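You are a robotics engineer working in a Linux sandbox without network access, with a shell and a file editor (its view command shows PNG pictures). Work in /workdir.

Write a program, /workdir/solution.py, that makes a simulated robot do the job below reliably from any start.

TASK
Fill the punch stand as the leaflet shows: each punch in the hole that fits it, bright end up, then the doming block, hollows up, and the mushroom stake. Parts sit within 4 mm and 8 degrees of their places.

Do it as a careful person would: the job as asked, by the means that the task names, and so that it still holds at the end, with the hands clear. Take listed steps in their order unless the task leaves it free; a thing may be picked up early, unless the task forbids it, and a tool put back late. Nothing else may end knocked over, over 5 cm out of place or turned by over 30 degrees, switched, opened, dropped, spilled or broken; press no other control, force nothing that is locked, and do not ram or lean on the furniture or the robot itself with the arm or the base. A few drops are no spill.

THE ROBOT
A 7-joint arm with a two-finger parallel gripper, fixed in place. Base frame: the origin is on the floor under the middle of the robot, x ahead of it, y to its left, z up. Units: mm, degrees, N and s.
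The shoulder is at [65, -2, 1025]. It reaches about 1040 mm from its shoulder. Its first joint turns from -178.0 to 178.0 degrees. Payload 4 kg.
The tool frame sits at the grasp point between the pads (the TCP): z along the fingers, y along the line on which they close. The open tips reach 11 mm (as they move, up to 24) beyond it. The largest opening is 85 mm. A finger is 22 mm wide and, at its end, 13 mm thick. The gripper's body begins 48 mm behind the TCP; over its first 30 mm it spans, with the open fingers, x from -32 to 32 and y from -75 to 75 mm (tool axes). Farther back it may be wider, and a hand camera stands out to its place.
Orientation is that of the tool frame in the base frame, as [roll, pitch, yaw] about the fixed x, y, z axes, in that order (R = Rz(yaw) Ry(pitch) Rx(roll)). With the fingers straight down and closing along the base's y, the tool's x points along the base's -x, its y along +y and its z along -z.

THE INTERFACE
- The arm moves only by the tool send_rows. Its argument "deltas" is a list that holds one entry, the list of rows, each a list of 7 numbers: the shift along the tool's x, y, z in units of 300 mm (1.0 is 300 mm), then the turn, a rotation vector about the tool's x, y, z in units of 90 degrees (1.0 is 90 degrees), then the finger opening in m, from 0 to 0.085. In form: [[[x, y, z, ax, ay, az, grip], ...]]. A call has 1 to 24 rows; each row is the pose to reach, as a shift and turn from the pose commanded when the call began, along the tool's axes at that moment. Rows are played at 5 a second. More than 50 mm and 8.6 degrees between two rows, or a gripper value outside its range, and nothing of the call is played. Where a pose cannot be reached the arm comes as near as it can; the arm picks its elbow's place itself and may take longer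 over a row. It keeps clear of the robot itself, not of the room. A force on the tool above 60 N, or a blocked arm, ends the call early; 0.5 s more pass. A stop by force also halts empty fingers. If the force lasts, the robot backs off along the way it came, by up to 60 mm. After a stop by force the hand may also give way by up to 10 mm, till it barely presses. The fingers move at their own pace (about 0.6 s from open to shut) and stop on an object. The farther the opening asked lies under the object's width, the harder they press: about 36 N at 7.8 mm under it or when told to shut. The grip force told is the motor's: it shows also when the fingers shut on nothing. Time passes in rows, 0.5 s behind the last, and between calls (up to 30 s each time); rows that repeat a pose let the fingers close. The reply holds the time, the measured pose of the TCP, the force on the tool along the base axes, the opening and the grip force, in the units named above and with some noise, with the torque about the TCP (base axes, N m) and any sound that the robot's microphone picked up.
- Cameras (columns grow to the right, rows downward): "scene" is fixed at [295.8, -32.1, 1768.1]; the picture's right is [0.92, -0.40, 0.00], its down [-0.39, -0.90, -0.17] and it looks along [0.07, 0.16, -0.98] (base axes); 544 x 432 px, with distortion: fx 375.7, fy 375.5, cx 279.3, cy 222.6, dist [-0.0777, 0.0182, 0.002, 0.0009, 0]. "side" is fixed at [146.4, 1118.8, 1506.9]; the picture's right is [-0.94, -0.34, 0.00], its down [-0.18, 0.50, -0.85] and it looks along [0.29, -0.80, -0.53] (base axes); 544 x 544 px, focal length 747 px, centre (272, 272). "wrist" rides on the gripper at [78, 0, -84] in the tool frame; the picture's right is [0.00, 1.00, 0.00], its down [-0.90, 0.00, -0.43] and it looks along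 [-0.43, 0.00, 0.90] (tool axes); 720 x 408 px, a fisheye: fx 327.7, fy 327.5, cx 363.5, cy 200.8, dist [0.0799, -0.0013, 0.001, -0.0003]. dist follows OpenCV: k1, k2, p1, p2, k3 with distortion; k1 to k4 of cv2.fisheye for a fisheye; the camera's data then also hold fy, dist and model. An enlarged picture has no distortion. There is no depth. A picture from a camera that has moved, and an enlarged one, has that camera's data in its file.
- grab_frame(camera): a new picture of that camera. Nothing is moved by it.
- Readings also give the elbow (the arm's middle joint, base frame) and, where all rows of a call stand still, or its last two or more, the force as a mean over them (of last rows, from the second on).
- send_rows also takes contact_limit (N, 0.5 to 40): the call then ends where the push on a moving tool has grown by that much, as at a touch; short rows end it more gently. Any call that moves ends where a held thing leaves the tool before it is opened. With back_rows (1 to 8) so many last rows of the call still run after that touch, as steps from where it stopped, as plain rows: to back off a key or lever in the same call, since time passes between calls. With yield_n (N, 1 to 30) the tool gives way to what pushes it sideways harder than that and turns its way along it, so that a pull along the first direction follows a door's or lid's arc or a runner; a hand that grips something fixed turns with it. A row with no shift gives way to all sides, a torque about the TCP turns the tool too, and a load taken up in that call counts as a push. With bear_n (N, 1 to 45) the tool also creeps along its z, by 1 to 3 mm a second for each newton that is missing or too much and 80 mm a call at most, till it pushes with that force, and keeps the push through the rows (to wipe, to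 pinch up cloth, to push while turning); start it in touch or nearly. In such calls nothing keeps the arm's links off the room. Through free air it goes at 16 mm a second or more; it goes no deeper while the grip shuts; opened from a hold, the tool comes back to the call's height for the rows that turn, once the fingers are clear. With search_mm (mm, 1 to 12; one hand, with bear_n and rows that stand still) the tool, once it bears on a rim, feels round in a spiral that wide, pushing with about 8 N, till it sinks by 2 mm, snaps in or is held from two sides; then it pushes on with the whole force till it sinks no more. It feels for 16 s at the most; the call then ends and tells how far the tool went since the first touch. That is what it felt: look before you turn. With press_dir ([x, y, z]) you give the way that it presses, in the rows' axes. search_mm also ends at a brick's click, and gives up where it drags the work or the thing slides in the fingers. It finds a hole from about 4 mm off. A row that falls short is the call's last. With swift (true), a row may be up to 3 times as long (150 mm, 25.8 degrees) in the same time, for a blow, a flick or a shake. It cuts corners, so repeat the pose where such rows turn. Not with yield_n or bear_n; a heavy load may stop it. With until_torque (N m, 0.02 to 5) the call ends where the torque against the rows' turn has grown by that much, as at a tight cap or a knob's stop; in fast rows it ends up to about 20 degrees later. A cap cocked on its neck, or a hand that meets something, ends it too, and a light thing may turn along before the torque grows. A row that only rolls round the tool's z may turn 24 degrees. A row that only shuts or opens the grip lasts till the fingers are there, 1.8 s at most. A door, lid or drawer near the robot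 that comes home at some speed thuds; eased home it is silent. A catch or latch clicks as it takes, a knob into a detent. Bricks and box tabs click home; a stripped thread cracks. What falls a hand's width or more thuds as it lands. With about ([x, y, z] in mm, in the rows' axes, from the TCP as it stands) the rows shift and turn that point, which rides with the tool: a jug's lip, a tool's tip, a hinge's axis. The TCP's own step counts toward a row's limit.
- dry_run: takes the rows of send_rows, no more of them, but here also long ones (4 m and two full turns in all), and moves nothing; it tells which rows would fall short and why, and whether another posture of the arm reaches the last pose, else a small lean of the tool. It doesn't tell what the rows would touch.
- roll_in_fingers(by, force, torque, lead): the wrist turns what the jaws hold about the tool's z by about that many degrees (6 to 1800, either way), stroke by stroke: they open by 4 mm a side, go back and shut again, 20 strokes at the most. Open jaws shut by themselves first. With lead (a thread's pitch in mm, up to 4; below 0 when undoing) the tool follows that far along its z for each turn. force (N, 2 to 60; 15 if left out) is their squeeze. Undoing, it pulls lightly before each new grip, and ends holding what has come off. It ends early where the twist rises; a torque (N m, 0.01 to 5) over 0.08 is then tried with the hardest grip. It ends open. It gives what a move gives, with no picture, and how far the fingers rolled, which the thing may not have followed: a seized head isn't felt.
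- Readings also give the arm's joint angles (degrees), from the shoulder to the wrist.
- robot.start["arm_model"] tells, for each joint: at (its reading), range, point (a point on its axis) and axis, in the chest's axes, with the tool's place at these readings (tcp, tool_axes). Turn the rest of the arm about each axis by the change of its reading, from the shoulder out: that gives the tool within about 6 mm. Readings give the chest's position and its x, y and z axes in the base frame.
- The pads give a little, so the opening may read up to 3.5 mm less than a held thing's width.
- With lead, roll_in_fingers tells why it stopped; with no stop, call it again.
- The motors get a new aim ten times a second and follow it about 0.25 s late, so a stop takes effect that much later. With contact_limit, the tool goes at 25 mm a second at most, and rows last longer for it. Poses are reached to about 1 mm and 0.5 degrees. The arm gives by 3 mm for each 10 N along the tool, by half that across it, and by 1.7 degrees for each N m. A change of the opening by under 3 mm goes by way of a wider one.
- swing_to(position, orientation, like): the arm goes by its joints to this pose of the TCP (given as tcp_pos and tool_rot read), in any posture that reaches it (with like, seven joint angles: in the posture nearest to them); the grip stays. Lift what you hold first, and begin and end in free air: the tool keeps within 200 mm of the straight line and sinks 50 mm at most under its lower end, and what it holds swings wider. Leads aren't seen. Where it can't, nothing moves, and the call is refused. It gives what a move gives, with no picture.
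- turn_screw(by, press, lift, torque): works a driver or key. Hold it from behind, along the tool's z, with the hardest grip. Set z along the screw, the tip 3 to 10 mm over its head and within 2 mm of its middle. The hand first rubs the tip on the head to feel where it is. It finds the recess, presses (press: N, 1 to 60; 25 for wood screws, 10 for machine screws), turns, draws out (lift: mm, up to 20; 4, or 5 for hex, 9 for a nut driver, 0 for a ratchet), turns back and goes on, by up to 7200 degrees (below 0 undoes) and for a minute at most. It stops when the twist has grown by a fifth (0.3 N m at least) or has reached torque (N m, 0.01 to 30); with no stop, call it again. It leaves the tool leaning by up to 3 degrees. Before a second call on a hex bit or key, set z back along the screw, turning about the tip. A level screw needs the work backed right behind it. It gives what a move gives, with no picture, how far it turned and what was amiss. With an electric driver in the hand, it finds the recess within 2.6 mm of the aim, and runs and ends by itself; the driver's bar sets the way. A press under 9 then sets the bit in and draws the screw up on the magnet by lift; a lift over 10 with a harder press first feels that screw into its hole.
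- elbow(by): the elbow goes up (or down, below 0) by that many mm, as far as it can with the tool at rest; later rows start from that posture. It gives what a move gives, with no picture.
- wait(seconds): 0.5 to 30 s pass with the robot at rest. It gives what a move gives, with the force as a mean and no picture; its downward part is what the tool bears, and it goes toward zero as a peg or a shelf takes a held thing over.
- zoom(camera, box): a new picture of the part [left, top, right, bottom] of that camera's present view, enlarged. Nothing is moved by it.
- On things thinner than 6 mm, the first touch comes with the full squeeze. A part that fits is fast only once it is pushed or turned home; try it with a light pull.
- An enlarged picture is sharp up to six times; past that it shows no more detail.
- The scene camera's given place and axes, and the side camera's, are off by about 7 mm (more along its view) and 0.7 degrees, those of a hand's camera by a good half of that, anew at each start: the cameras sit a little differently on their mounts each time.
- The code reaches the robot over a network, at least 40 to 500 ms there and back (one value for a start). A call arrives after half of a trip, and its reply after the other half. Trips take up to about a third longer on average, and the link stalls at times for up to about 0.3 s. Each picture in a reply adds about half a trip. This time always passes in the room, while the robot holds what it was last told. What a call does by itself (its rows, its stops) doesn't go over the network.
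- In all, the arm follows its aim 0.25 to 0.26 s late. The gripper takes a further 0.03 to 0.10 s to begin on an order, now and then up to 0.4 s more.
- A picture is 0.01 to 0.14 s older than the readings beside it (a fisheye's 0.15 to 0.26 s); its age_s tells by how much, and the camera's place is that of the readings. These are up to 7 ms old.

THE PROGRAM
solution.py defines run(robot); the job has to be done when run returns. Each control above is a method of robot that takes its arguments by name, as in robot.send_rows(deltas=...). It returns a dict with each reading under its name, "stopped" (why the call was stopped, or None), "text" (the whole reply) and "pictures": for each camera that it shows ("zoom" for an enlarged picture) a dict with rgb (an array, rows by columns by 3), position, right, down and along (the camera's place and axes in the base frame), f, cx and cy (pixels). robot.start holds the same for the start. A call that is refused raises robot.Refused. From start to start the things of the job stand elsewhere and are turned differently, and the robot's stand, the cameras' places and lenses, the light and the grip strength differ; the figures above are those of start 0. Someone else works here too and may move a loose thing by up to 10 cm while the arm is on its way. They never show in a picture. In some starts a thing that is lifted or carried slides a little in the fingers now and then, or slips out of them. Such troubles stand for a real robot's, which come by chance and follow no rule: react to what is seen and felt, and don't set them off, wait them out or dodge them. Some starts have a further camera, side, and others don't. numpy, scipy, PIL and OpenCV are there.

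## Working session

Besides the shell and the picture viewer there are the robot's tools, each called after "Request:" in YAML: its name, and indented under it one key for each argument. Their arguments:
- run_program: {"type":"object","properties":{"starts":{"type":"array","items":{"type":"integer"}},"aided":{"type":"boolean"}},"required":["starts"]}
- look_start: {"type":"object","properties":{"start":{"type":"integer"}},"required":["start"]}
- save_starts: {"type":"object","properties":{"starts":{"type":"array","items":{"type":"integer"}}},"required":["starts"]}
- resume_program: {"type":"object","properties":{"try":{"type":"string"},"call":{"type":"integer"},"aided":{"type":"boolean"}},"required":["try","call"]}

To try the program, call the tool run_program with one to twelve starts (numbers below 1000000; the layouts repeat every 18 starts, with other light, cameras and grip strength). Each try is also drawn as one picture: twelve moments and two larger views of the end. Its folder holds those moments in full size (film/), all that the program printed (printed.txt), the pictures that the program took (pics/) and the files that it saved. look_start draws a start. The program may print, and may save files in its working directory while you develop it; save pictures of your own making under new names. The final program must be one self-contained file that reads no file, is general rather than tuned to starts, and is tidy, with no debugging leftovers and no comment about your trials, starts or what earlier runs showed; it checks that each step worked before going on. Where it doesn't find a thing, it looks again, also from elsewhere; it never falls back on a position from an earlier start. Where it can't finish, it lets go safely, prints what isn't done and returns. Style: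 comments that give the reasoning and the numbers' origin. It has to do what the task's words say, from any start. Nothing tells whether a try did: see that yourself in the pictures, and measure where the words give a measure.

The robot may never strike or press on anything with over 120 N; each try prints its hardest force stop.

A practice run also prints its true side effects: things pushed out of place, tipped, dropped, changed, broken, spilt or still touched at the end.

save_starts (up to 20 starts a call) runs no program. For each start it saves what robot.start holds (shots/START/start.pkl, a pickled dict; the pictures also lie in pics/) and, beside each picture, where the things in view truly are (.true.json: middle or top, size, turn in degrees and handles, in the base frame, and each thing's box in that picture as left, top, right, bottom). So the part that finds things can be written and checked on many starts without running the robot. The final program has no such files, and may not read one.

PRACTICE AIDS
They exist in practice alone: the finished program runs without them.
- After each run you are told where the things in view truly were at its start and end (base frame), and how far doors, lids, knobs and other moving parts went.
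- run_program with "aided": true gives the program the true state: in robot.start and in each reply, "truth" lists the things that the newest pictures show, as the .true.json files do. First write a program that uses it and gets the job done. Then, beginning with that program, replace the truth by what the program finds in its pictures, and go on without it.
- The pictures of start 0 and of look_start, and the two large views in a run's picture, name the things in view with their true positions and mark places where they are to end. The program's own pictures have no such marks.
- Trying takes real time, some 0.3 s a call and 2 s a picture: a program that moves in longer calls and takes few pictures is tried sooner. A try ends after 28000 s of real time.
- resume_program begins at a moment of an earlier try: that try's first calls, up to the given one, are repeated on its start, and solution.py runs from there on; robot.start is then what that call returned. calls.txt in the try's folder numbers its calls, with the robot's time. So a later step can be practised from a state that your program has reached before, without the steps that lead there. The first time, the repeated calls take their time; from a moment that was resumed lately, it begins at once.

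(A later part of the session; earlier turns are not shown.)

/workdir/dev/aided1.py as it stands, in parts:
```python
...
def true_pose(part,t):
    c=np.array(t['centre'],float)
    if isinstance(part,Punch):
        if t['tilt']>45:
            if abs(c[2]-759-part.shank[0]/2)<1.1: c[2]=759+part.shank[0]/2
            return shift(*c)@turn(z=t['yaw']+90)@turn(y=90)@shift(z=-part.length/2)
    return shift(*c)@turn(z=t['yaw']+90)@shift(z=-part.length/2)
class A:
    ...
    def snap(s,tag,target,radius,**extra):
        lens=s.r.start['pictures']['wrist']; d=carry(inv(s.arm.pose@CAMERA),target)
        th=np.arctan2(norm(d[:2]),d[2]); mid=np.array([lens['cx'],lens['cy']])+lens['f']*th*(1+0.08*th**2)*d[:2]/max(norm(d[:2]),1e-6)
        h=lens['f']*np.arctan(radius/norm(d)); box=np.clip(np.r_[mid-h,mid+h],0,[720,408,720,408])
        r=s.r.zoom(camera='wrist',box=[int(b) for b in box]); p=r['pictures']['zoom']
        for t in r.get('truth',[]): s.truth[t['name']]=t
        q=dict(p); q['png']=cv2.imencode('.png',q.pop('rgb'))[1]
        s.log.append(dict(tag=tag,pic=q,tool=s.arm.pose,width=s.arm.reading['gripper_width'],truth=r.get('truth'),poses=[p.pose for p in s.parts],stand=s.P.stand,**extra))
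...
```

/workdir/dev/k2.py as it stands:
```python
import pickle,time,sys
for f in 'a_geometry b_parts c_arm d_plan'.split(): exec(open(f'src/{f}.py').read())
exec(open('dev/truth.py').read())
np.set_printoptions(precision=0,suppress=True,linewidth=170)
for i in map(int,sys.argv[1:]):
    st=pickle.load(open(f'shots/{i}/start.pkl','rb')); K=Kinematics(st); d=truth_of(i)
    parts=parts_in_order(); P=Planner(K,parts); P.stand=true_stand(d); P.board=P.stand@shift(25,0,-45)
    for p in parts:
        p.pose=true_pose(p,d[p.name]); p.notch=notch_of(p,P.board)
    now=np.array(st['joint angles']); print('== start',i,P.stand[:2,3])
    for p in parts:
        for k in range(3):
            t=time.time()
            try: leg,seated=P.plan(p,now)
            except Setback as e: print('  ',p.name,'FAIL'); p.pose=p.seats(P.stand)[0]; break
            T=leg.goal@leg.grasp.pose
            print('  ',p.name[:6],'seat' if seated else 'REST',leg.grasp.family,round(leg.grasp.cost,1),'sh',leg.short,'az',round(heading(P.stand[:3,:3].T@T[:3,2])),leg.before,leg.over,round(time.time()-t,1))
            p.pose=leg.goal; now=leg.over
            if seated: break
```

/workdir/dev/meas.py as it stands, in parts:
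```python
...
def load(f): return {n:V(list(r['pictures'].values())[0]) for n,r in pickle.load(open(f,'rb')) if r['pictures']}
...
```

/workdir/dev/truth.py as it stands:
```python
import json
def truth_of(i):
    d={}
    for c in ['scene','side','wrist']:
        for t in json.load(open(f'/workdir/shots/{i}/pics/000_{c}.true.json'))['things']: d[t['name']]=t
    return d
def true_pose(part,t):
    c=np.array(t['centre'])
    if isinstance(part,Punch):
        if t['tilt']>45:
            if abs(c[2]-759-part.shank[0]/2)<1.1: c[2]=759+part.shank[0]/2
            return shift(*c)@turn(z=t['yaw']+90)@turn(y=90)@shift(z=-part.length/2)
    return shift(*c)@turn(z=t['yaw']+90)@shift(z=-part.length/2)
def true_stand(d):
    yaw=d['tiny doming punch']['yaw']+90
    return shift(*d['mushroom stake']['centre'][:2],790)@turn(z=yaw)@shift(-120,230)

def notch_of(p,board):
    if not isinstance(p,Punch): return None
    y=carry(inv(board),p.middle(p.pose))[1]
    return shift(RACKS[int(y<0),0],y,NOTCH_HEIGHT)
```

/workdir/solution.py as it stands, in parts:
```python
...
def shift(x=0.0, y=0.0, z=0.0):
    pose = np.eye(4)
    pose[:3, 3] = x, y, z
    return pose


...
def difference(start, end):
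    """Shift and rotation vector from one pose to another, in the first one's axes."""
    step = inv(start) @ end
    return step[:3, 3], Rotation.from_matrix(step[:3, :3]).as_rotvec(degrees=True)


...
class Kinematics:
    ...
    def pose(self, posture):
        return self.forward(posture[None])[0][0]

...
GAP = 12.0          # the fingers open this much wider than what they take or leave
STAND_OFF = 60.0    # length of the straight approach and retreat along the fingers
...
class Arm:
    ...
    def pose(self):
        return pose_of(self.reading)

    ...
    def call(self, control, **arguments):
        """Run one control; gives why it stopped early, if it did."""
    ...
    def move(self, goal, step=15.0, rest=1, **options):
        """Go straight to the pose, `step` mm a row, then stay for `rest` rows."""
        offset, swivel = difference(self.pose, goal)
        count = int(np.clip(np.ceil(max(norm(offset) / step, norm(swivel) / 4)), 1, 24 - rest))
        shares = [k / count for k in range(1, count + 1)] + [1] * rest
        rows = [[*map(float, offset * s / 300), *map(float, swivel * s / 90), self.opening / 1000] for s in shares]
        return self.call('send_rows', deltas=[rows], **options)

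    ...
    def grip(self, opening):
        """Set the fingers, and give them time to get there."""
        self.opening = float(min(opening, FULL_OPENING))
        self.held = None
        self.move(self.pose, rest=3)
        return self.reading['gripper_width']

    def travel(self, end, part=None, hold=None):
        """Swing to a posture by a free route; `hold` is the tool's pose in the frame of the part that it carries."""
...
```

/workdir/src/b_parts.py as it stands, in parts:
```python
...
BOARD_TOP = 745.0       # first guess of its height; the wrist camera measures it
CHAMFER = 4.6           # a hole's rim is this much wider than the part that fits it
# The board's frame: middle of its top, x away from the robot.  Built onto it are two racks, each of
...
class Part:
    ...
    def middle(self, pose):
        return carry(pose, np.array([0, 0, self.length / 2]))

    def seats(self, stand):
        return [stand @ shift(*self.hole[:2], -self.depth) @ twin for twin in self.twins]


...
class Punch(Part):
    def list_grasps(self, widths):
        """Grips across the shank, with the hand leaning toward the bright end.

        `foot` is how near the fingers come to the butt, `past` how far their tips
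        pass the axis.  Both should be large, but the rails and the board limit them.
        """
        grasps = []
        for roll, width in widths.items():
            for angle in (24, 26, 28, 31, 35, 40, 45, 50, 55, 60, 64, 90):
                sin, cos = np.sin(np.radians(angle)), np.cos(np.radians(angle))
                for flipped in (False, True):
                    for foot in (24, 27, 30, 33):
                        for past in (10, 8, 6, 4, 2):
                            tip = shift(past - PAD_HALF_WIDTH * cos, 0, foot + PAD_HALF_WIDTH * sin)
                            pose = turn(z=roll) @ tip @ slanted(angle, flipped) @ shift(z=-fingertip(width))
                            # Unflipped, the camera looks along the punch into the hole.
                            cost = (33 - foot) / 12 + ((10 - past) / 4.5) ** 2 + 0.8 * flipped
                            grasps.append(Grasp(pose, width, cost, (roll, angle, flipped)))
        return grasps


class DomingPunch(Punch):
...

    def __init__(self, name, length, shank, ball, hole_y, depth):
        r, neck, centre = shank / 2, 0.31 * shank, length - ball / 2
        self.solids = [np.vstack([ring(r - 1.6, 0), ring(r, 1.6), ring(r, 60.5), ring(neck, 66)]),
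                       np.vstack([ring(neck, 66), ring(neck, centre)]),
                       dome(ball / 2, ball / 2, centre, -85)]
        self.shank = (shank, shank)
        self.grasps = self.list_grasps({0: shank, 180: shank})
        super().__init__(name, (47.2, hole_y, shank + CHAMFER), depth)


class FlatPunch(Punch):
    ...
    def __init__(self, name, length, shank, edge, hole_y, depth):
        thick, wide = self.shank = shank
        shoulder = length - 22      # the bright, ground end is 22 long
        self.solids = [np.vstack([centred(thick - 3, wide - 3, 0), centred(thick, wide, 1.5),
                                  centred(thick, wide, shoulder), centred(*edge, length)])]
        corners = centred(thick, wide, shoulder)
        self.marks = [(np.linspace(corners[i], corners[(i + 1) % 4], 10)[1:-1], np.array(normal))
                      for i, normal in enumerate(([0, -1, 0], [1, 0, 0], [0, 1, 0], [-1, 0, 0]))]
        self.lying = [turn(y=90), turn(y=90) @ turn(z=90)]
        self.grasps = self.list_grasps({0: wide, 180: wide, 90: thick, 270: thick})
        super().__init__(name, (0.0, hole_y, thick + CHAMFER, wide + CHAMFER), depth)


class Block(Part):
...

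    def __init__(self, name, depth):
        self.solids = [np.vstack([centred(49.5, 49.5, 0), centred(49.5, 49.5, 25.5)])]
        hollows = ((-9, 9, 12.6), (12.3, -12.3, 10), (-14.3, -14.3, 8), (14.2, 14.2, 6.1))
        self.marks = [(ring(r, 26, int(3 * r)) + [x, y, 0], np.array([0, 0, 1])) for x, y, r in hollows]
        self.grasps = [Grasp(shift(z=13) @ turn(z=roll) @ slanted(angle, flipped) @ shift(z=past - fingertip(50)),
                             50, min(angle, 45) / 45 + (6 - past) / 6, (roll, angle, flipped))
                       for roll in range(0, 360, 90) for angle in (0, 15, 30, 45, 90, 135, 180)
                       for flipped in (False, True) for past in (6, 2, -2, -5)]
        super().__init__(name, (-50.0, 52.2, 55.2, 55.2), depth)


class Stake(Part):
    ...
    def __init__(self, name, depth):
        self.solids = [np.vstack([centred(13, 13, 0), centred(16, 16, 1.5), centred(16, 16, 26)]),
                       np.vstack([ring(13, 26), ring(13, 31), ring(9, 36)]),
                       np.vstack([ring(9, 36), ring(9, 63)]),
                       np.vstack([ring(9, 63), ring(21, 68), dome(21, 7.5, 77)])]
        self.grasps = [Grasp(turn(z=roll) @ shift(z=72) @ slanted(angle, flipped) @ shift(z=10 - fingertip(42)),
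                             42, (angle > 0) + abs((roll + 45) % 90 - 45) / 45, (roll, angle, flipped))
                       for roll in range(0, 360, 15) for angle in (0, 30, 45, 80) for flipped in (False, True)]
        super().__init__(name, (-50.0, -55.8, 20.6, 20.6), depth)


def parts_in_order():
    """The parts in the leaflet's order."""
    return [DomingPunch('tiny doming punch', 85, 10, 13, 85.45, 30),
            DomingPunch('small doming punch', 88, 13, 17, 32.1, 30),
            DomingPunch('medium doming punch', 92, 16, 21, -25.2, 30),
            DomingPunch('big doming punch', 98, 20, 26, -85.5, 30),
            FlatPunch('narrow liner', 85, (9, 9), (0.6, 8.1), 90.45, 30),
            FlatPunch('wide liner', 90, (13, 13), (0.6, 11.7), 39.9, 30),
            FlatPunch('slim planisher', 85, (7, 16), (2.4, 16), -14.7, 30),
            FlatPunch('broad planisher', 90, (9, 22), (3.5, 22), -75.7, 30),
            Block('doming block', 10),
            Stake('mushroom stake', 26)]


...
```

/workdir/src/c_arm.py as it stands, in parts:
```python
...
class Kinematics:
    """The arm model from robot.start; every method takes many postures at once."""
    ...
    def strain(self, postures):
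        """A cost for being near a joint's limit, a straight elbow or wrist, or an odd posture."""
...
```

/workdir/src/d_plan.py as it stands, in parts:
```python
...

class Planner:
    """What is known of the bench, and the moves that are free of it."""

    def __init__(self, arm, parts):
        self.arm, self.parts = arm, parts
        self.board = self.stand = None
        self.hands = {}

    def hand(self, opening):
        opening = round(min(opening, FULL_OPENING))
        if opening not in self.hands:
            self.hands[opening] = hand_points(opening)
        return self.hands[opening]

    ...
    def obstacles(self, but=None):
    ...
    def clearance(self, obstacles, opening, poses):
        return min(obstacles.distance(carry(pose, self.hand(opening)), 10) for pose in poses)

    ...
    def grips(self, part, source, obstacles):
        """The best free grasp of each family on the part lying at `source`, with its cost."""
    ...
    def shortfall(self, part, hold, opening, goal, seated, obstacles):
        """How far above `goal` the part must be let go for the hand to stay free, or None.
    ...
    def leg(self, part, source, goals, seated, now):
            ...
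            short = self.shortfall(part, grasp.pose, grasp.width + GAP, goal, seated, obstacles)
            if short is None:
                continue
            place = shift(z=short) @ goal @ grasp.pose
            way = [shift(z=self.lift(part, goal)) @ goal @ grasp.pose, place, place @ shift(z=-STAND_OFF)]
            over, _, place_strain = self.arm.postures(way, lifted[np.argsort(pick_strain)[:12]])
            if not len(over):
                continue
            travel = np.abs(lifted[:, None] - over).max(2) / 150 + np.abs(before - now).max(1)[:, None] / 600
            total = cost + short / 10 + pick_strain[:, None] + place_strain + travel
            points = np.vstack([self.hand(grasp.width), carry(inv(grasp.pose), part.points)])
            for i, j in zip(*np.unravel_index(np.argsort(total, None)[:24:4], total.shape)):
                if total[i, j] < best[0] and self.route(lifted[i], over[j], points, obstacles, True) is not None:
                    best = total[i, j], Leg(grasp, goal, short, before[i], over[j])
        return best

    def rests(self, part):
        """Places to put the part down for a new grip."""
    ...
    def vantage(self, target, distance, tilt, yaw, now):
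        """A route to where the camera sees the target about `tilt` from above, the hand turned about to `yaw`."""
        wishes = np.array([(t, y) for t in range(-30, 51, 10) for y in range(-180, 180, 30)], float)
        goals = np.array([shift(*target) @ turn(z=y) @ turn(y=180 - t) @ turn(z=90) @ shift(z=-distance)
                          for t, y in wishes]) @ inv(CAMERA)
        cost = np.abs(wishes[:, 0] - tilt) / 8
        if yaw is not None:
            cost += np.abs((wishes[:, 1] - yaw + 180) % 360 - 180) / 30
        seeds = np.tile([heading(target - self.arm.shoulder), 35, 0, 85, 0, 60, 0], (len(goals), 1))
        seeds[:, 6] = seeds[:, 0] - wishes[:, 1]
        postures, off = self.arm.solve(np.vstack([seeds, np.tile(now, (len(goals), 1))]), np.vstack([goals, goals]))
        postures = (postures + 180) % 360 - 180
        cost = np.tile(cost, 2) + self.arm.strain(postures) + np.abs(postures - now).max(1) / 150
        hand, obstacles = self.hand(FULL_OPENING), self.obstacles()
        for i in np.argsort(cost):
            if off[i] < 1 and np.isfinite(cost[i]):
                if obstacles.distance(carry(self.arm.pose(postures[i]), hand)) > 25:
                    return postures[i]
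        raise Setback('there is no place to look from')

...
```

```bash
cd /workdir; sed -i 's/85.45, 30)/85.45)/; s/32.1, 30)/32.1)/; s/-25.2, 30)/-25.2)/; s/-85.5, 30)/-85.5)/; s/90.45, 30)/90.45)/; s/39.9, 30)/39.9)/; s/-14.7, 30)/-14.7)/; s/-75.7, 30)/-75.7)/; s/hole_y, depth)/hole_y)/; s/shank + CHAMFER), depth)/shank + CHAMFER), HOLE_DEPTH)/; s/wide + CHAMFER), depth)/wide + CHAMFER), HOLE_DEPTH)/; s/def __init__(self, name, depth)/def __init__(self, name)/; s/55.2, 55.2), depth)/55.2, 55.2), RECESS_DEPTH)/; s/20.6, 20.6), depth)/20.6, 20.6), HOLE_DEPTH)/; s/block., 10)/block'"'"')/; s/stake., 26)/stake'"'"')/; s/^CHAMFER = 4.6 /HOLE_DEPTH, RECESS_DEPTH = 26.0, 10.0\nCHAMFER = 4.6 /; s/for foot in (24, 27, 30, 33)/for foot in (21, 24, 27, 30, 33)/; s/cost = (33 - foot) \/ 12/cost = abs(31 - foot) \/ 12/' src/b_parts.py
cat > dev/exp1.py <<'E'
def run(robot):
    a=A(robot); arm=a.arm
    np.set_printoptions(precision=2,suppress=True,linewidth=200)
    for q in ([20,45,0,85,0,50,0],[20,62,0,40,0,80,0],[50,40,14,113,-114,-59,22]):
        arm.travel(np.array(q,float)); arm.call('wait',seconds=1); T0=arm.pose; c=np.zeros(3)
        print('posture',q,'swing error',*difference(a.P.arm.pose(np.array(q,float)),T0))
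        for d in [(0,0,0),(0,0,0),(.5,0,0),(.5,0,0),(.5,0,0),(.5,0,0),(-.5,0,0),(-.5,0,0),(-1,0,0),(0,1,0),(0,1,0),(0,-2,0),(0,0,1),(0,0,-1),(0,0,20),(0,0,0),(0,0,-20),(0,0,0),(20,0,0),(-20,0,0)]:
            c+=d; arm.call('send_rows',deltas=[[[*(x/300 for x in d),0,0,0,0.085]]*3]); o,w=difference(T0,arm.pose); print('  ',d,'err',o-c,w)
    arm.travel(np.array([0,20,0,95,70,30,0.]))
    for q6 in (20,14,10,6,3,0,-3,-6,-10,-14,-20,-30):
        q=np.array([0,20,0,95,70+(30-q6),q6,0.]); T=a.P.arm.pose(q)
        try:
            arm.call('swing_to',position=T[:3,3].tolist(),orientation=Rotation.from_matrix(T[:3,:3]).as_euler('xyz',degrees=True).tolist(),like=q.tolist()); print(q,arm.posture,arm.reading['t'])
        except Setback as e: print(q,e)
    for k in (0,2,0,2,1,6,6):
        part=a.parts[k]
        for rep in range(3):
            try:
                cost,leg=a.P.leg(part,part.pose,[shift(z=0)@part.pose],False,arm.posture); g=leg.grasp
                arm.grip(g.width+GAP); arm.travel(leg.before); pick=part.pose@g.pose
                arm.move(pick@shift(z=-STAND_OFF)); arm.move(pick,contact_limit=12); w=arm.grip(0); arm.held=w; print(part.name,g.family,'w',w)
                for i in range(4):
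                    arm.move(shift(z=30)@arm.pose,step=8); print('   up',i,arm.reading['t'],arm.reading['gripper_width'])
                arm.call('wait',seconds=5); a.snap('x',arm.pose[:3,3],60); print('   ',a.truth[part.name]['centre'],a.truth[part.name]['tilt'],part.middle(arm.pose@inv(g.pose)))
                arm.move(shift(z=10)@pick); arm.move(pick,step=3,contact_limit=8)
            except Setback as e: print('   SETBACK',e,arm.reading['t'],arm.reading['tcp_pos'],arm.reading['stopped'])
            arm.grip(g.width+GAP); arm.move(arm.pose@shift(z=-60)); a.snap('x',part.middle(part.pose),60); t=a.truth[part.name]; print('   now',t['centre'],t['yaw'],t['tilt']); part.pose=true_pose(part,t)
E
cat src/a_*.py src/b_*.py src/c_*.py src/d_*.py src/e_*.py dev/aided1.py dev/exp1.py > solution.py; python3 -c "import solution; solution.parts_in_order()"; grep -A4 "^    lifted" runs/006_start0/printed.txt | grep truth | cut -c1-220 | head -4
```

```text
    truth {'name': 'tiny doming punch', 'centre': [452.0, 283.0, 794.0], 'size': [13.0, 13.0, 85.0], 'yaw': -90.0, 'tilt': 90, 'foot_top_z': [786.0, 801.0]} [452.1 282.7 794.3]
    truth {'name': 'small doming punch', 'centre': [437.0, -226.0, 795.0], 'size': [17.0, 17.0, 88.0], 'yaw': 90.0, 'tilt': 90, 'foot_top_z': [785.0, 804.0]} [ 437.5 -226.1  794.7]
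    truth {'name': 'medium doming punch', 'centre': [457.0, 427.0, 796.0], 'size': [21.0, 21.0, 92.0], 'yaw': -90.0, 'tilt': 90, 'foot_top_z': [783.0, 808.0]} [456.8 427.4 795.9]
    truth {'name': 'big doming punch', 'centre': [439.0, -132.0, 798.0], 'size': [26.0, 26.0, 98.0], 'yaw': 90.0, 'tilt': 90, 'foot_top_z': [783.0, 813.0]} [ 439.3 -132.2  799.1]
```

Request:
run_program:
  starts: [0]
  aided: true

```text
start 0: the program ran to its end; ended at 807 s after 422 calls; force stops 0; side effects: none; picture: runs/007_start0/film.png
truly, at the start (base frame, mm): medium doming punch middle [457.0, 427.0, 767.0], turned -90.0 degrees; narrow liner middle [445.0, 381.0, 763.0], turned 90.0 degrees; broad planisher middle [452.0, 333.0, 763.0], turned -90.0 degrees; tiny doming punch middle [453.0, 284.0, 764.0], turned -90.0 degrees; wide liner middle [452.0, -81.0, 765.0], turned -90.0 degrees; big doming punch middle [439.0, -131.0, 769.0], turned 90.0 degrees; slim planisher middle [450.0, -177.0, 762.0], turned -90.0 degrees; small doming punch middle [439.0, -226.0, 765.0], turned 90.0 degrees; doming block middle [653.0, 399.0, 758.0], turned -82.0 degrees; mushroom stake middle [597.0, -128.0, 791.0], turned -90.0 degrees
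truly, at the end (base frame, mm): medium doming punch middle [458.0, 428.0, 767.0], turned -90.0 degrees; narrow liner middle [445.0, 381.0, 763.0], turned 90.0 degrees; broad planisher middle [452.0, 333.0, 763.0], turned -90.0 degrees; tiny doming punch middle [451.0, 284.0, 764.0], turned 90.0 degrees; wide liner middle [452.0, -81.0, 765.0], turned -90.0 degrees; big doming punch middle [439.0, -131.0, 769.0], turned 90.0 degrees; slim planisher middle [453.0, -175.0, 765.0], turned -90.0 degrees; small doming punch middle [441.0, -227.0, 765.0], turned 90.0 degrees; doming block middle [653.0, 399.0, 758.0], turned -82.0 degrees; mushroom stake middle [597.0, -128.0, 791.0], turned -90.0 degrees; punch stand middle [477.0, 102.0, 767.0], turned -90.0 degrees; green work board middle [502.0, 102.0, 749.0], turned -90.0 degrees
m doming punch (0, 90, False) w 15.5
   up 0 423.5 15.5
   up 1 425.3 15.5
   up 2 427.2 15.5
   up 3 429.0 15.5
    [459.0, 426.0, 886.0] 90 [457.96 426.15 886.2 ]
   now [458.0, 428.0, 767.0] -90.0 90
medium doming punch (0, 90, False) w 15.4
   up 0 455.1 15.4
   up 1 456.8 15.4
   up 2 458.6 15.4
   up 3 460.3 15.4
    [458.0, 429.0, 886.0] 90 [457.25 428.68 887.23]
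   now [459.0, 428.0, 767.0] -90.0 90
medium doming punch (0, 90, False) w 15.8
   up 0 485.6 15.8
   up 1 487.5 15.8
   up 2 489.2 15.8
   up 3 491.0 15.8
    [460.0, 427.0, 888.0] 90 [459.91 426.67 886.97]
   now [458.0, 428.0, 767.0] -90.0 90
small doming punch (0, 90, False) w 12.9
   up 0 525.2 12.9
   up 1 527.0 12.9
   up 2 528.7 12.9
   up 3 530.5 12.2
    [439.0, -226.0, 885.0] 90 [ 439.07 -226.    885.98]
   now [439.0, -227.0, 765.0] 90.0 90
small doming punch (0, 90, False) w 12.1
   up 0 555.8 12.1
   up 1 557.5 12.1
   up 2 559.3 12.1
   up 3 561.1 12.1
    [439.0, -228.0, 886.0] 90 [ 438.47 -227.43  885.63]
   now [441.0, -223.0, 765.0] 90.0 90
small doming punch (0, 90, False) w 12.8
   up 0 587.0 12.8
   up 1 588.8 12.8
   up 2 590.5 12.8
   up 3 592.3 12.8
    [441.0, -223.0, 886.0] 90 [ 440.64 -222.56  885.8 ]
   now [441.0, -227.0, 765.0] 90.0 90
slim planisher (0, 90, False) w 15.5
   up 0 629.8 15.5
   up 1 631.5 15.5
   up 2 633.3 15.5
   up 3 635.0 15.5
    [451.0, -175.0, 883.0] 90 [ 450.55 -175.33  882.46]
   now [450.0, -176.0, 762.0] -90.0 90
slim planisher (0, 90, False) w 16.1
   up 0 661.0 16.1
   up 1 662.9 16.1
   up 2 664.6 16.1
   up 3 666.4 16.1
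    [451.0, -176.0, 882.0] 90 [ 449.23 -175.7   883.25]
   now [452.0, -176.0, 762.0] -90.0 90
slim planisher (0, 90, False) w 16.2
   up 0 692.7 16.2
   up 1 694.5 16.2
   up 2 696.3 16.2
   up 3 698.1 16.2
    [452.0, -177.0, 883.0] 90 [ 451.53 -176.72  882.35]
   now [452.0, -175.0, 765.0] -90.0 90
slim planisher (0, 90, False) w 17.3
   up 0 724.1 17.3
   up 1 725.8 17.3
   up 2 727.6 17.3
   up 3 729.4 17.3
    [454.0, -174.0, 885.0] 90 [ 452.88 -174.63  885.57]
   now [453.0, -175.0, 765.0] -90.0 90
slim planisher (0, 90, False) w 17.2
   up 0 755.3 17.2
   up 1 757.0 17.2
   up 2 758.8 17.2
   up 3 760.5 17.2
    [452.0, -176.0, 885.0] 90 [ 452.33 -176.31  885.56]
   now [452.0, -175.0, 765.0] -90.0 90
slim planisher (0, 90, False) w 17.2
   up 0 787.1 17.2
   up 1 788.9 17.2
   up 2 790.7 17.2
   up 3 792.5 17.2
    [453.0, -176.0, 885.0] 90 [ 452.8  -175.9   884.65]
   now [453.0, -175.0, 765.0] -90.0 90
```

```bash
cd /workdir; cat $(ls -d runs/*_start0 | tail -1)/printed.txt | grep -v "   up" | cut -c1-170
```

```text
posture [20, 45, 0, 85, 0, 50, 0] swing error [ 0.16  0.44 -0.29] [-0.01 -0.2  -0.19]
   (0, 0, 0) err [ 0.  -0.   0.1] [-0. -0.  0.]
   (0, 0, 0) err [ 0.  -0.   0.1] [-0.   0.1 -0. ]
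   (0.5, 0, 0) err [-0.5 -0.   0.1] [-0. -0.  0.]
   (0.5, 0, 0) err [-0.45 -0.33  0.2 ] [-0. -0.  0.]
   (0.5, 0, 0) err [-0.27  0.13  0.1 ] [-0. -0.  0.]
   (0.5, 0, 0) err [ 0.55  0.3  -0.01] [-0. -0.  0.]
   (-0.5, 0, 0) err [ 0.22 -0.33  0.09] [-0.   0.1 -0. ]
   (-0.5, 0, 0) err [ 0.72 -0.33  0.19] [-0. -0.  0.]
   (-1, 0, 0) err [ 0.45 -0.37  0.1 ] [-0.   0.1 -0. ]
   (0, 1, 0) err [ 0.36 -1.4   0.2 ] [-0. -0.  0.]
   (0, 1, 0) err [ 0.48 -0.97  0.3 ] [-0. -0.  0.]
   (0, -2, 0) err [ 0.27 -0.43  0.2 ] [-0. -0.  0.]
   (0, 0, 1) err [ 0.4  -0.49  0.3 ] [-0. -0.  0.]
   (0, 0, -1) err [ 0.49 -0.46 -0.2 ] [-0.   0.1 -0. ]
   (0, 0, 20) err [ 0.82 -0.58  0.1 ] [-0. -0.  0.]
   (0, 0, 0) err [ 0.85 -0.67  0.1 ] [-0. -0.  0.]
   (0, 0, -20) err [ 0.96 -1.46  0.6 ] [-0.   0.1 -0. ]
   (0, 0, 0) err [ 0.87 -1.49  0.9 ] [-0. -0.  0.]
   (20, 0, 0) err [ 0.69 -0.91  0.63] [-0. -0.  0.]
   (-20, 0, 0) err [ 0.43 -1.44  0.3 ] [-0.   0.1 -0. ]
posture [20, 62, 0, 40, 0, 80, 0] swing error [-0.26 -0.1  -0.18] [-0.01  0.4  -0.19]
   (0, 0, 0) err [-0.  0.  0.] [0. 0. 0.]
   (0, 0, 0) err [-0.  0.  0.] [0. 0. 0.]
   (0.5, 0, 0) err [ 1.03 -0.4  -0.14] [ 0.  -0.1  0. ]
   (0.5, 0, 0) err [ 0.53 -0.4  -0.14] [0. 0. 0.]
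   (0.5, 0, 0) err [ 0.79  0.73 -0.06] [ 0.  -0.1  0. ]
   (0.5, 0, 0) err [ 1.08 -0.25  0.01] [ 0.  -0.1  0. ]
   (-0.5, 0, 0) err [ 1.57 -0.25 -0.19] [0. 0. 0.]
   (-0.5, 0, 0) err [ 0.44 -0.11  0.26] [0. 0. 0.]
   (-1, 0, 0) err [-0.09 -0.03  0.1 ] [0. 0. 0.]
   (0, 1, 0) err [ 0.58 -0.25  0.18] [ 0.  -0.1  0. ]
   (0, 1, 0) err [0.47 0.51 0.29] [0. 0. 0.]
   (0, -2, 0) err [0.29 0.42 0.59] [0. 0. 0.]
   (0, 0, 1) err [ 0.29  0.42 -0.41] [0. 0. 0.]
   (0, 0, -1) err [0.29 0.42 0.59] [0. 0. 0.]
   (0, 0, 20) err [-0.55  1.29  0.32] [-0.  -0.3  0. ]
   (0, 0, 0) err [-0.43  1.24  0.02] [-0.  -0.3  0. ]
   (0, 0, -20) err [0.62 0.34 0.08] [-0.  -0.3  0. ]
   (0, 0, 0) err [0.64 0.34 0.48] [-0.  -0.3  0. ]
   (20, 0, 0) err [ 0.22 -0.36  1.74] [-0.  -0.3  0. ]
   (-20, 0, 0) err [ 0.38 -0.49 -0.61] [-0.  -0.2  0. ]
posture [50, 40, 14, 113, -114, -59, 22] swing error [ 0.25 -0.2  -0.04] [ 0.06 -0.11  0.14]
   (0, 0, 0) err [-0.  0.  0.] [ 0. -0. -0.]
   (0, 0, 0) err [-0.  0.  0.] [ 0. -0. -0.]
   (0.5, 0, 0) err [-0.5  0.   0. ] [ 0. -0. -0.]
   (0.5, 0, 0) err [-0.16  0.19 -0.45] [-0.09  0.02  0.05]
   (0.5, 0, 0) err [-0.75  0.21 -0.4 ] [ 0. -0. -0.]
   (0.5, 0, 0) err [-0.56  0.18  0.81] [ 0. -0. -0.]
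   (-0.5, 0, 0) err [-0.37 -0.59  0.14] [ 0. -0. -0.]
   (-0.5, 0, 0) err [-0.34  0.03 -0.49] [-0.09  0.02  0.05]
   (-1, 0, 0) err [-0.01  0.09 -0.05] [ 0. -0. -0.]
   (0, 1, 0) err [ 0.24  0.28 -0.05] [0.01 0.02 0.05]
   (0, 1, 0) err [0.1  0.58 0.03] [0.01 0.02 0.05]
   (0, -2, 0) err [-0.51  0.49 -0.25] [ 0. -0. -0.]
   (0, 0, 1) err [-1.12  0.13  0.27] [ 0. -0. -0.]
   (0, 0, -1) err [-1.03  0.12  1.22] [-0.09  0.02  0.05]
   (0, 0, 20) err [-1.26  0.82  0.76] [ 0. -0. -0.]
   (0, 0, 0) err [-1.32  0.86  0.64] [-0.09  0.02  0.05]
   (0, 0, -20) err [-0.37  1.29  0.1 ] [0.01 0.02 0.05]
   (0, 0, 0) err [-0.34  1.32  0.35] [ 0. -0. -0.]
   (20, 0, 0) err [0.04 0.84 0.48] [0.01 0.02 0.05]
   (-20, 0, 0) err [1.05 1.54 0.04] [ 0.    0.09 -0.03]
[ 0. 20.  0. 95. 80. 20.  0.] [ 2.3 20.   2.8 95.1 79.3 19.6  0.1] 123.5
[ 0. 20.  0. 95. 86. 14.  0.] [ 1.3 20.   1.6 95.1 85.9 13.8 -0.3] 124.7
[ 0. 20.  0. 95. 90. 10.  0.] [ 1.4 20.   1.9 95.2 91.8  9.2 -2.4] 126.0
[ 0. 20.  0. 95. 94.  6.  0.] [ 1.  20.   1.1 95.  93.   5.9  0.9] 127.1
[ 0. 20.  0. 95. 97.  3.  0.] [-0.9 20.  -1.1 95.  97.8  3.3 -0.3] 128.2
[  0.  20.   0.  95. 100.   0.   0.] [-0.8 20.  -1.  95.  99.4  0.3  0.8] 129.4
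[  0.  20.   0.  95. 103.  -3.   0.] [  0.1  19.9   0.1  95.1 101.1  -3.    2. ] 130.5
[  0.  20.   0.  95. 106.  -6.   0.] [  0.6  20.    0.7  95.1 103.3  -6.2   2.7] 131.7
[  0.  20.   0.  95. 110. -10.   0.] [  1.7  20.    2.2  95.2 106.9 -10.3   2.7] 132.9
[  0.  20.   0.  95. 114. -14.   0.] [  0.7  19.9   1.1  94.9 114.3 -14.6  -0.3] 134.1
[  0.  20.   0.  95. 120. -20.   0.] [  1.2  19.9   1.8  95.1 118.6 -20.5   1.3] 135.4
[  0.  20.   0.  95. 130. -30.   0.] [  0.9  19.9   1.4  95.1 129.  -30.3   0.6] 136.9
tiny doming punch (0, 90, False) w 9.6
    [452.0, 284.0, 882.0] 90 [453.14 284.27 884.52]
   now [452.0, 284.0, 764.0] -90.0 90
tiny doming punch (0, 90, False) w 9.5
    [452.0, 283.0, 883.0] 90 [453.31 282.82 884.11]
   now [452.0, 285.0, 764.0] -90.0 90
tiny doming punch (0, 90, False) w 9.6
    [453.0, 284.0, 884.0] 90 [452.71 284.47 884.51]
   now [452.0, 286.0, 764.0] -90.0 90
medium doming punch (0, 90, False) w 15.3
    [456.0, 428.0, 886.0] 90 [456.08 427.58 886.49]
   now [458.0, 428.0, 767.0] -90.0 90
medium doming punch (0, 90, False) w 15.6
    [458.0, 428.0, 887.0] 90 [457.91 427.87 887.77]
   now [459.0, 428.0, 767.0] -90.0 90
medium doming punch (0, 90, False) w 15.5
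    [460.0, 428.0, 886.0] 90 [460.41 427.67 886.37]
   now [458.0, 427.0, 767.0] -90.0 90
tiny doming punch (0, 90, False) w 9.6
    [451.0, 286.0, 884.0] 90 [452.09 285.73 883.97]
   now [452.0, 286.0, 764.0] -90.0 90
tiny doming punch (0, 90, False) w 9.7
    [452.0, 286.0, 883.0] 90 [452.66 285.85 883.9 ]
   now [452.0, 286.0, 764.0] -90.0 90
tiny doming punch (0, 90, False) w 9.6
   SETBACK it slipped out of the fingers 407.5 [448.0, 286.3, 809.9] stopped in row 2: the held thing left the tool; the commanded pose is now the measured one
   now [451.0, 284.0, 764.0] 90.0 90
medium doming punch (0, 90, False) w 15.5
    [459.0, 426.0, 886.0] 90 [457.96 426.15 886.2 ]
   now [458.0, 428.0, 767.0] -90.0 90
medium doming punch (0, 90, False) w 15.4
    [458.0, 429.0, 886.0] 90 [457.25 428.68 887.23]
   now [459.0, 428.0, 767.0] -90.0 90
medium doming punch (0, 90, False) w 15.8
    [460.0, 427.0, 888.0] 90 [459.91 426.67 886.97]
   now [458.0, 428.0, 767.0] -90.0 90
small doming punch (0, 90, False) w 12.9
    [439.0, -226.0, 885.0] 90 [ 439.07 -226.    885.98]
   now [439.0, -227.0, 765.0] 90.0 90
small doming punch (0, 90, False) w 12.1
    [439.0, -228.0, 886.0] 90 [ 438.47 -227.43  885.63]
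   now [441.0, -223.0, 765.0] 90.0 90
small doming punch (0, 90, False) w 12.8
    [441.0, -223.0, 886.0] 90 [ 440.64 -222.56  885.8 ]
   now [441.0, -227.0, 765.0] 90.0 90
slim planisher (0, 90, False) w 15.5
    [451.0, -175.0, 883.0] 90 [ 450.55 -175.33  882.46]
   now [450.0, -176.0, 762.0] -90.0 90
slim planisher (0, 90, False) w 16.1
    [451.0, -176.0, 882.0] 90 [ 449.23 -175.7   883.25]
   now [452.0, -176.0, 762.0] -90.0 90
slim planisher (0, 90, False) w 16.2
    [452.0, -177.0, 883.0] 90 [ 451.53 -176.72  882.35]
   now [452.0, -175.0, 765.0] -90.0 90
slim planisher (0, 90, False) w 17.3
    [454.0, -174.0, 885.0] 90 [ 452.88 -174.63  885.57]
   now [453.0, -175.0, 765.0] -90.0 90
slim planisher (0, 90, False) w 17.2
    [452.0, -176.0, 885.0] 90 [ 452.33 -176.31  885.56]
   now [452.0, -175.0, 765.0] -90.0 90
slim planisher (0, 90, False) w 17.2
    [453.0, -176.0, 885.0] 90 [ 452.8  -175.9   884.65]
   now [453.0, -175.0, 765.0] -90.0 90
```

```bash
cd /workdir; python3 dev/k3.py 10 2 2>&1 | cut -c1-150 | head -60
```

```text
src [271. 522. 767.] [1. 1. 0.] [ 0.  0. -1.]
   (0, 64, False) 0.6 0 [(6, 29), (6, 30), (6, 26), (6, 23), (6, 0), (None, None), (None, None), (None, None)]
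   (0, 64, True) 1.4 0 [(None, None), (None, None), (None, None), (6, 26), (10, 0), (None, None), (None, None), (None, None)]
   (0, 90, False) 0.6 20 [(None, None), (None, None), (None, None), (None, None), (None, None), (None, None), (None, None), (None, None)]
   (0, 90, True) 1.4 27 [(None, None), (None, None), (None, None), (None, None), (None, None), (None, None), (None, None), (None, None)]
src [269. 520. 767.] [1. 1. 0.] [ 0.  0. -1.]
   (0, 64, False) 0.3 0 [(2, 28), (2, 29), (2, 26), (2, 23), (2, 0), (None, None), (None, None), (None, None)]
   (0, 64, True) 1.1 0 [(None, None), (None, None), (None, None), (2, 26), (6, 0), (None, None), (None, None), (None, None)]
   (0, 90, False) 0.3 20 [(None, None), (None, None), (None, None), (None, None), (None, None), (None, None), (None, None), (None, None)]
   (0, 90, True) 1.1 27 [(None, None), (None, None), (None, None), (None, None), (None, None), (None, None), (None, None), (None, None)]
src [325. 576. 767.] [-1. -1.  0.] [-0. -0. -1.]
   (0, 24, True) 1.2 5 [(0, 33), (0, 32), (0, 31), (0, 32), (0, 35), (0, 0), (None, None), (None, None)]
   (0, 26, True) 1.1 6 [(0, 35), (0, 32), (0, 32), (0, 31), (0, 35), (0, 0), (None, None), (10, 29)]
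   (0, 28, False) 5.1 11 [(0, 32), (0, 32), (0, 33), (0, 35), (0, 30), (0, 0), (None, None), (None, None)]
   (0, 28, True) 1.1 8 [(0, 36), (0, 30), (0, 31), (0, 31), (0, 34), (0, 0), (None, None), (12, 29)]
   (0, 31, False) 0.9 11 [(0, 33), (0, 33), (0, 33), (0, 33), (0, 28), (0, 0), (None, None), (None, None)]
   (0, 31, True) 1.1 8 [(0, 36), (0, 30), (0, 32), (0, 30), (0, 32), (0, 0), (None, None), (None, None)]
   (0, 35, False) 0.3 11 [(0, 34), (0, 32), (0, 32), (0, 32), (0, 29), (0, 0), (None, None), (None, None)]
   (0, 35, True) 1.1 9 [(0, 37), (0, 31), (0, 31), (0, 30), (0, 30), (0, 0), (None, None), (None, None)]
   (0, 40, False) 0.3 11 [(0, 37), (0, 33), (0, 31), (0, 30), (0, 28), (None, None), (None, None), (None, None)]
   (0, 40, True) 1.1 10 [(0, 35), (0, 31), (0, 32), (0, 29), (0, 27), (None, None), (None, None), (None, None)]
   (0, 45, False) 0.3 15 [(0, 36), (0, 33), (0, 29), (0, 28), (0, 26), (None, None), (None, None), (None, None)]
   (0, 45, True) 1.1 13 [(0, 35), (0, 36), (0, 30), (0, 29), (0, 24), (None, None), (None, None), (None, None)]
   (0, 50, False) 0.3 18 [(0, 35), (0, 33), (0, 28), (0, 29), (0, 21), (None, None), (None, None), (None, None)]
   (0, 50, True) 1.1 15 [(0, 35), (0, 35), (0, 30), (0, 27), (0, 24), (None, None), (None, None), (None, None)]
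   (0, 55, False) 0.3 13 [(2, 33), (2, 32), (2, 30), (2, 25), (2, 0), (None, None), (None, None), (None, None)]
   (0, 55, True) 1.1 12 [(6, 30), (6, 30), (6, 30), (2, 28), (2, 0), (None, None), (None, None), (None, None)]
   (0, 60, False) 0.3 21 [(2, 30), (2, 29), (2, 27), (2, 23), (2, 0), (None, None), (None, None), (None, None)]
   (0, 60, True) 1.1 21 [(None, None), (None, None), (None, None), (2, 28), (2, 0), (None, None), (None, None), (None, None)]
   (0, 64, False) 0.3 21 [(2, 28), (2, 29), (2, 26), (2, 23), (2, 0), (None, None), (None, None), (None, None)]
   (0, 64, True) 1.1 19 [(None, None), (None, None), (None, None), (2, 26), (6, 0), (None, None), (None, None), (None, None)]
   (0, 90, False) 0.3 27 [(None, None), (None, None), (None, None), (None, None), (None, None), (None, None), (None, None), (None, None)]
   (0, 90, True) 1.1 20 [(None, None), (None, None), (None, None), (None, None), (None, None), (None, None), (None, None), (None, None)]
```

```bash
cd /workdir; python3 - <<'E'
d=open('src/d_plan.py').read()
d=d.replace("travel = np.abs(lifted[:, None] - over).max(2) / 150 + np.abs(before - now).max(1)[:, None] / 600","travel = effort(lifted[:, None] - over) + effort(before - now)[:, None] / 4")
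d=d.replace("self.arm.strain(postures) + np.abs(postures - now).max(1) / 150","self.arm.strain(postures) + effort(postures - now)")
d=d.replace("\n\nclass Planner:",'''

def effort(change):
    """A cost for a change of posture; the last joint counts least, as it only rolls the hand."""
    return np.abs(change) @ [1, 1, 1, 1, 1, 1, 0.4] / 300


class Planner:''')
open('src/d_plan.py','w').write(d)
E
export OMP_NUM_THREADS=1 OPENBLAS_NUM_THREADS=1; python3 dev/k2.py 10 | cut -c1-170; python3 -m cProfile -s cumtime dev/k2.py 0 | head -50 | cut -c1-170
```

```text
== start 10 [548. 339.]
   tiny d REST (0, 90, False) 0.3 sh 0.0 az 90 [58. 45.  9. 79. -8. 57. -2.] [  48.   49.   12.   82.  -35.   57. -153.] 3.2
   tiny d seat (0, 64, False) 2.1 sh 2.0 az 40 [ 48.  34.  13. 118.  95. -28.  80.] [ 22.  53.   8. 105.  78. -63. -26.] 1.2
   small  seat (0, 55, False) 0.6 sh 6.0 az 60 [ -5.  49.   6.  85. 123. -38.  97.] [ 10.  58.  -5.  76. 122. -65. -53.] 3.3
   medium doming punch FAIL
   big do seat (0, 50, False) 0.1 sh 0.0 az 20 [  2.  43.   8. 105.  93. -34. 125.] [  9.  46.  -2.  99.  91. -38. -48.] 1.7
   narrow seat (0, 40, False) 0.5 sh 2.0 az 0 [ 66.  45. -17. 132. 138.  54.  15.] [  25.   36.  -24.  120.  143.   18. -135.] 1.0
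   wide l REST (0, 90, False) 0.3 sh 0.0 az 180 [18. 53.  3. 61. -2. 66. 29.] [  20.   55.    6.   62.   -6.   63. -149.] 1.3
   wide l seat (0, 40, False) 0.3 sh 2.0 az 0 [   8.   46.   16.  119. -117.   51.  -25.] [  46.   34.   16.  120. -132.   19.  137.] 1.0
   slim p REST (0, 90, False) 0.3 sh 0.0 az 180 [12. 61.  7. 43. -6. 76. 38.] [  12.   63.    7.   45.   -6.   72. -142.] 1.3
   slim p seat (0, 40, False) 0.8 sh 6.0 az 0 [ -7.  50.   6. 103. -99.  44. -37.] [  34.   35.    9.  117. -124.   20.  137.] 1.1
   broad  REST (0, 90, False) 0.1 sh 0.0 az 180 [ 46.  49. -23.  76.  20.  60. -26.] [ 45.  51. -24.  78.  22.  56. 151.] 1.5
   broad  seat (0, 50, False) 0.5 sh 2.0 az 0 [  57.   37.  -14.  128.  -43.  -31. -154.] [ 18.  39.   3. 120.  44. -34. -20.] 1.0
   doming REST (180, 15, False) 0.3 sh 0.0 az -90 [53. 60.  1. 49. -6. 56. 19.] [  62.   67.    1.   40.   13.   78. -110.] 2.0
   doming seat (0, 0, False) 0.0 sh 4.0 az 0 [57. 61.  8. 46. -7. 74. 83.] [45. 43. 10. 85. -8. 53. 12.] 0.4
   mushro seat (0, 30, False) 1.0 sh 0.0 az 0 [ 18.  52.  14.  64. -40.  45.  57.] [ 34.  29.  17. 111. -60.  23.  77.] 1.4
== start 0 [477. 102.]
   tiny d seat (0, 60, False) 0.6 sh 6.0 az -80 [ 29.  60.   9.  56. -19.  93. -19.] [  56.   65.   16.   65.   32.   90. -135.] 2.7
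   small  seat (0, 64, False) 0.6 sh 6.0 az 60 [-37.  26.  13. 130. 101. -25. 121.] [-27.  50.  -9. 127.  84. -57.  -3.] 2.6
   medium seat (0, 64, False) 0.5 sh 2.0 az 100 [ 36.  70.  -7.  30. -10. 101. -39.] [-25.  60.  -3.  82. -47.  86. 147.] 1.5
   big do seat (0, 64, False) 0.1 sh 0.0 az 60 [-22.  21.  12. 141.  77. -19. 132.] [-30.  50.  10. 117. 100. -74. -13.] 0.5
   narrow seat (0, 35, False) 0.5 sh 2.0 az 0 [ 74.  50.  -8. 118.  94.  59.  16.] [  29.   27.  -15.  133.  104.   30. -139.] 1.4
   wide l REST (0, 90, False) 0.3 sh 0.0 az 180 [ -4.  28.  10. 114.  -8.  39.  20.] [ 48.  49.   0.  75.  -0.  55. 133.] 8.2
   wide l seat (0, 26, True) 1.3 sh 2.0 az 0 [ 83.  58.  -2. 109. -90. -65.  15.] [   5.   25.  -29.  130.  -98.  -25. -105.] 1.0
   slim p REST (0, 90, False) 0.3 sh 0.0 az 180 [-21.  31.   5. 108.  -4.  41.  29.] [ 48.  50.   0.  76.  -0.  55. 133.] 8.3
   slim p seat (0, 24, True) 2.2 sh 4.0 az 0 [ 84.  60.  -1. 108. -90. -66.  13.] [-23.  32. -54. 131. -94. -34. -99.] 1.0
   broad  REST (0, 90, False) 0.1 sh 0.0 az 180 [ 30.  41. -17.  89.  14.  51. -52.] [ 32.  44. -15.  91.  14.  47. 128.] 3.4
   broad  seat (0, 26, True) 1.8 sh 8.0 az 0 [ 71.  59. -14. 126. -79. -76.  -1.] [ -29.   28.  -45.  135.  -81.  -23. -102.] 1.0
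   doming seat (0, 0, False) 0.0 sh 4.0 az 0 [ 36.  72.  17.  20. -16.  88. -23.] [ 36.  30.  18. 114. -15.  39.  -8.] 0.6
   mushro seat (0, 0, False) 0.0 sh 0.0 az 0 [-10.  40.   7.  77.  -5.  63.  17.] [ 12.  20.   6. 115.  -3.  45.  -4.] 1.3
         8401209 function calls (8327076 primitive calls) in 35.671 seconds

   Ordered by: cumulative time

   ncalls  tottime  percall  cumtime  percall filename:lineno(function)
    531/1    0.026    0.000   35.679   35.679 {built-in method builtins.exec}
        1    0.001    0.001   35.679   35.679 k2.py:1(<module>)
       13    0.001    0.000   33.657    2.589 <string>:209(plan)
       42    0.065    0.002   33.652    0.801 <string>:129(leg)
    25451    5.849    0.000   17.377    0.001 <string>:164(distance)
87643/30502    0.065    0.000   16.634    0.001 {built-in method builtins.min}
    15927    0.032    0.000   16.564    0.001 <string>:55(clearance)
    36889    0.061    0.000   16.498    0.000 <string>:56(<genexpr>)
      871    0.075    0.000   13.373    0.015 <string>:80(postures)
     2195    2.699    0.001   12.624    0.006 <string>:46(solve)
       42    0.345    0.008   11.853    0.282 <string>:96(grips)
   399937    7.200    0.000    7.200    0.000 {method 'reduce' of 'numpy.ufunc' objects}
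    18086    4.296    0.000    5.882    0.000 <string>:28(forward)
      791    0.046    0.000    5.498    0.007 <string>:113(shortfall)
   157661    4.900    0.000    4.900    0.000 <string>:42(carry)
   108833    0.096    0.000    4.513    0.000 {method 'max' of 'numpy.ndarray' objects}
   108833    0.047    0.000    4.417    0.000 _methods.py:41(_amax)
       43    0.006    0.000    2.375    0.055 <string>:70(route)
    63943    0.057    0.000    2.250    0.000 {method 'min' of 'numpy.ndarray' objects}
    63943    0.028    0.000    2.193    0.000 _methods.py:45(_amin)
       72    0.005    0.000    2.141    0.030 __init__.py:1(<module>)
       98    0.008    0.000    1.978    0.020 <string>:58(is_free)
    37186    0.024    0.000    1.976    0.000 {built-in method builtins.all}
     4403    0.009    0.000    1.892    0.000 <string>:68(<genexpr>)
    13730    0.461    0.000    1.236    0.000 numeric.py:1556(cross)
    17938    0.648    0.000    1.235    0.000 numeric.py:2373(isclose)
        1    0.000    0.000    1.178    1.178 <string>:143(parts_in_order)
        8    0.177    0.022    1.131    0.141 <string>:58(list_grasps)
     2097    0.149    0.000    0.858    0.000 <string>:65(strain)
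    647/4    0.006    0.000    0.805    0.201 <frozen importlib._bootstrap>:1349(_find_and_load)
    645/4    0.004    0.000    0.804    0.201 <frozen importlib._bootstrap>:1304(_find_and_load_unlocked)
```

```bash
cd /workdir; cat > dev/k4.py <<'E'
import pickle,time,sys
for f in 'a_geometry b_parts c_arm d_plan'.split(): exec(open(f'src/{f}.py').read())
exec(open('dev/truth.py').read())
np.set_printoptions(precision=0,suppress=True,linewidth=170)
i=10;k=2
st=pickle.load(open(f'shots/{i}/start.pkl','rb')); K=Kinematics(st); d=truth_of(i)
parts=parts_in_order(); P=Planner(K,parts); P.stand=true_stand(d); P.board=P.stand@shift(25,0,-45)
for p in parts:
    p.pose=true_pose(p,d[p.name]); p.notch=notch_of(p,P.board)
for p in parts[:k]: p.pose=p.seats(P.stand)[0]
p=parts[k]; ob=P.obstacles(but=p); now=np.array(st['joint angles'])
rest=list(P.rests(p))[1]
print(P.leg(p,rest,p.seats(P.stand),True,now)[0])
for c,g in P.grips(p,p.pose,ob):
    print(g.family,c,g.pose[:3,3],P.clearance(ob,g.width+GAP,[p.pose@g.pose]),P.clearance(ob,g.width+GAP,[rest@g.pose]),P.shortfall(p,g.pose,g.width+GAP,rest,False,ob))
E
python3 dev/k4.py
```

```text
2.3952224579291688
(0, 64, False) 0.5833333333333334 [-17.   0.  45.] 4.330187056419457 4.367245281706382 0.0
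(0, 90, False) 0.5833333333333334 [-14.   0.  35.] 3.019941941268371 0.10000000000013642 None
(0, 64, True) 1.3833333333333333 [-17.   0.  45.] 4.330187056419457 4.367245281706382 0.0
(0, 90, True) 1.3833333333333333 [-14.   0.  35.] 3.019941941268371 0.10000000000013642 None
```

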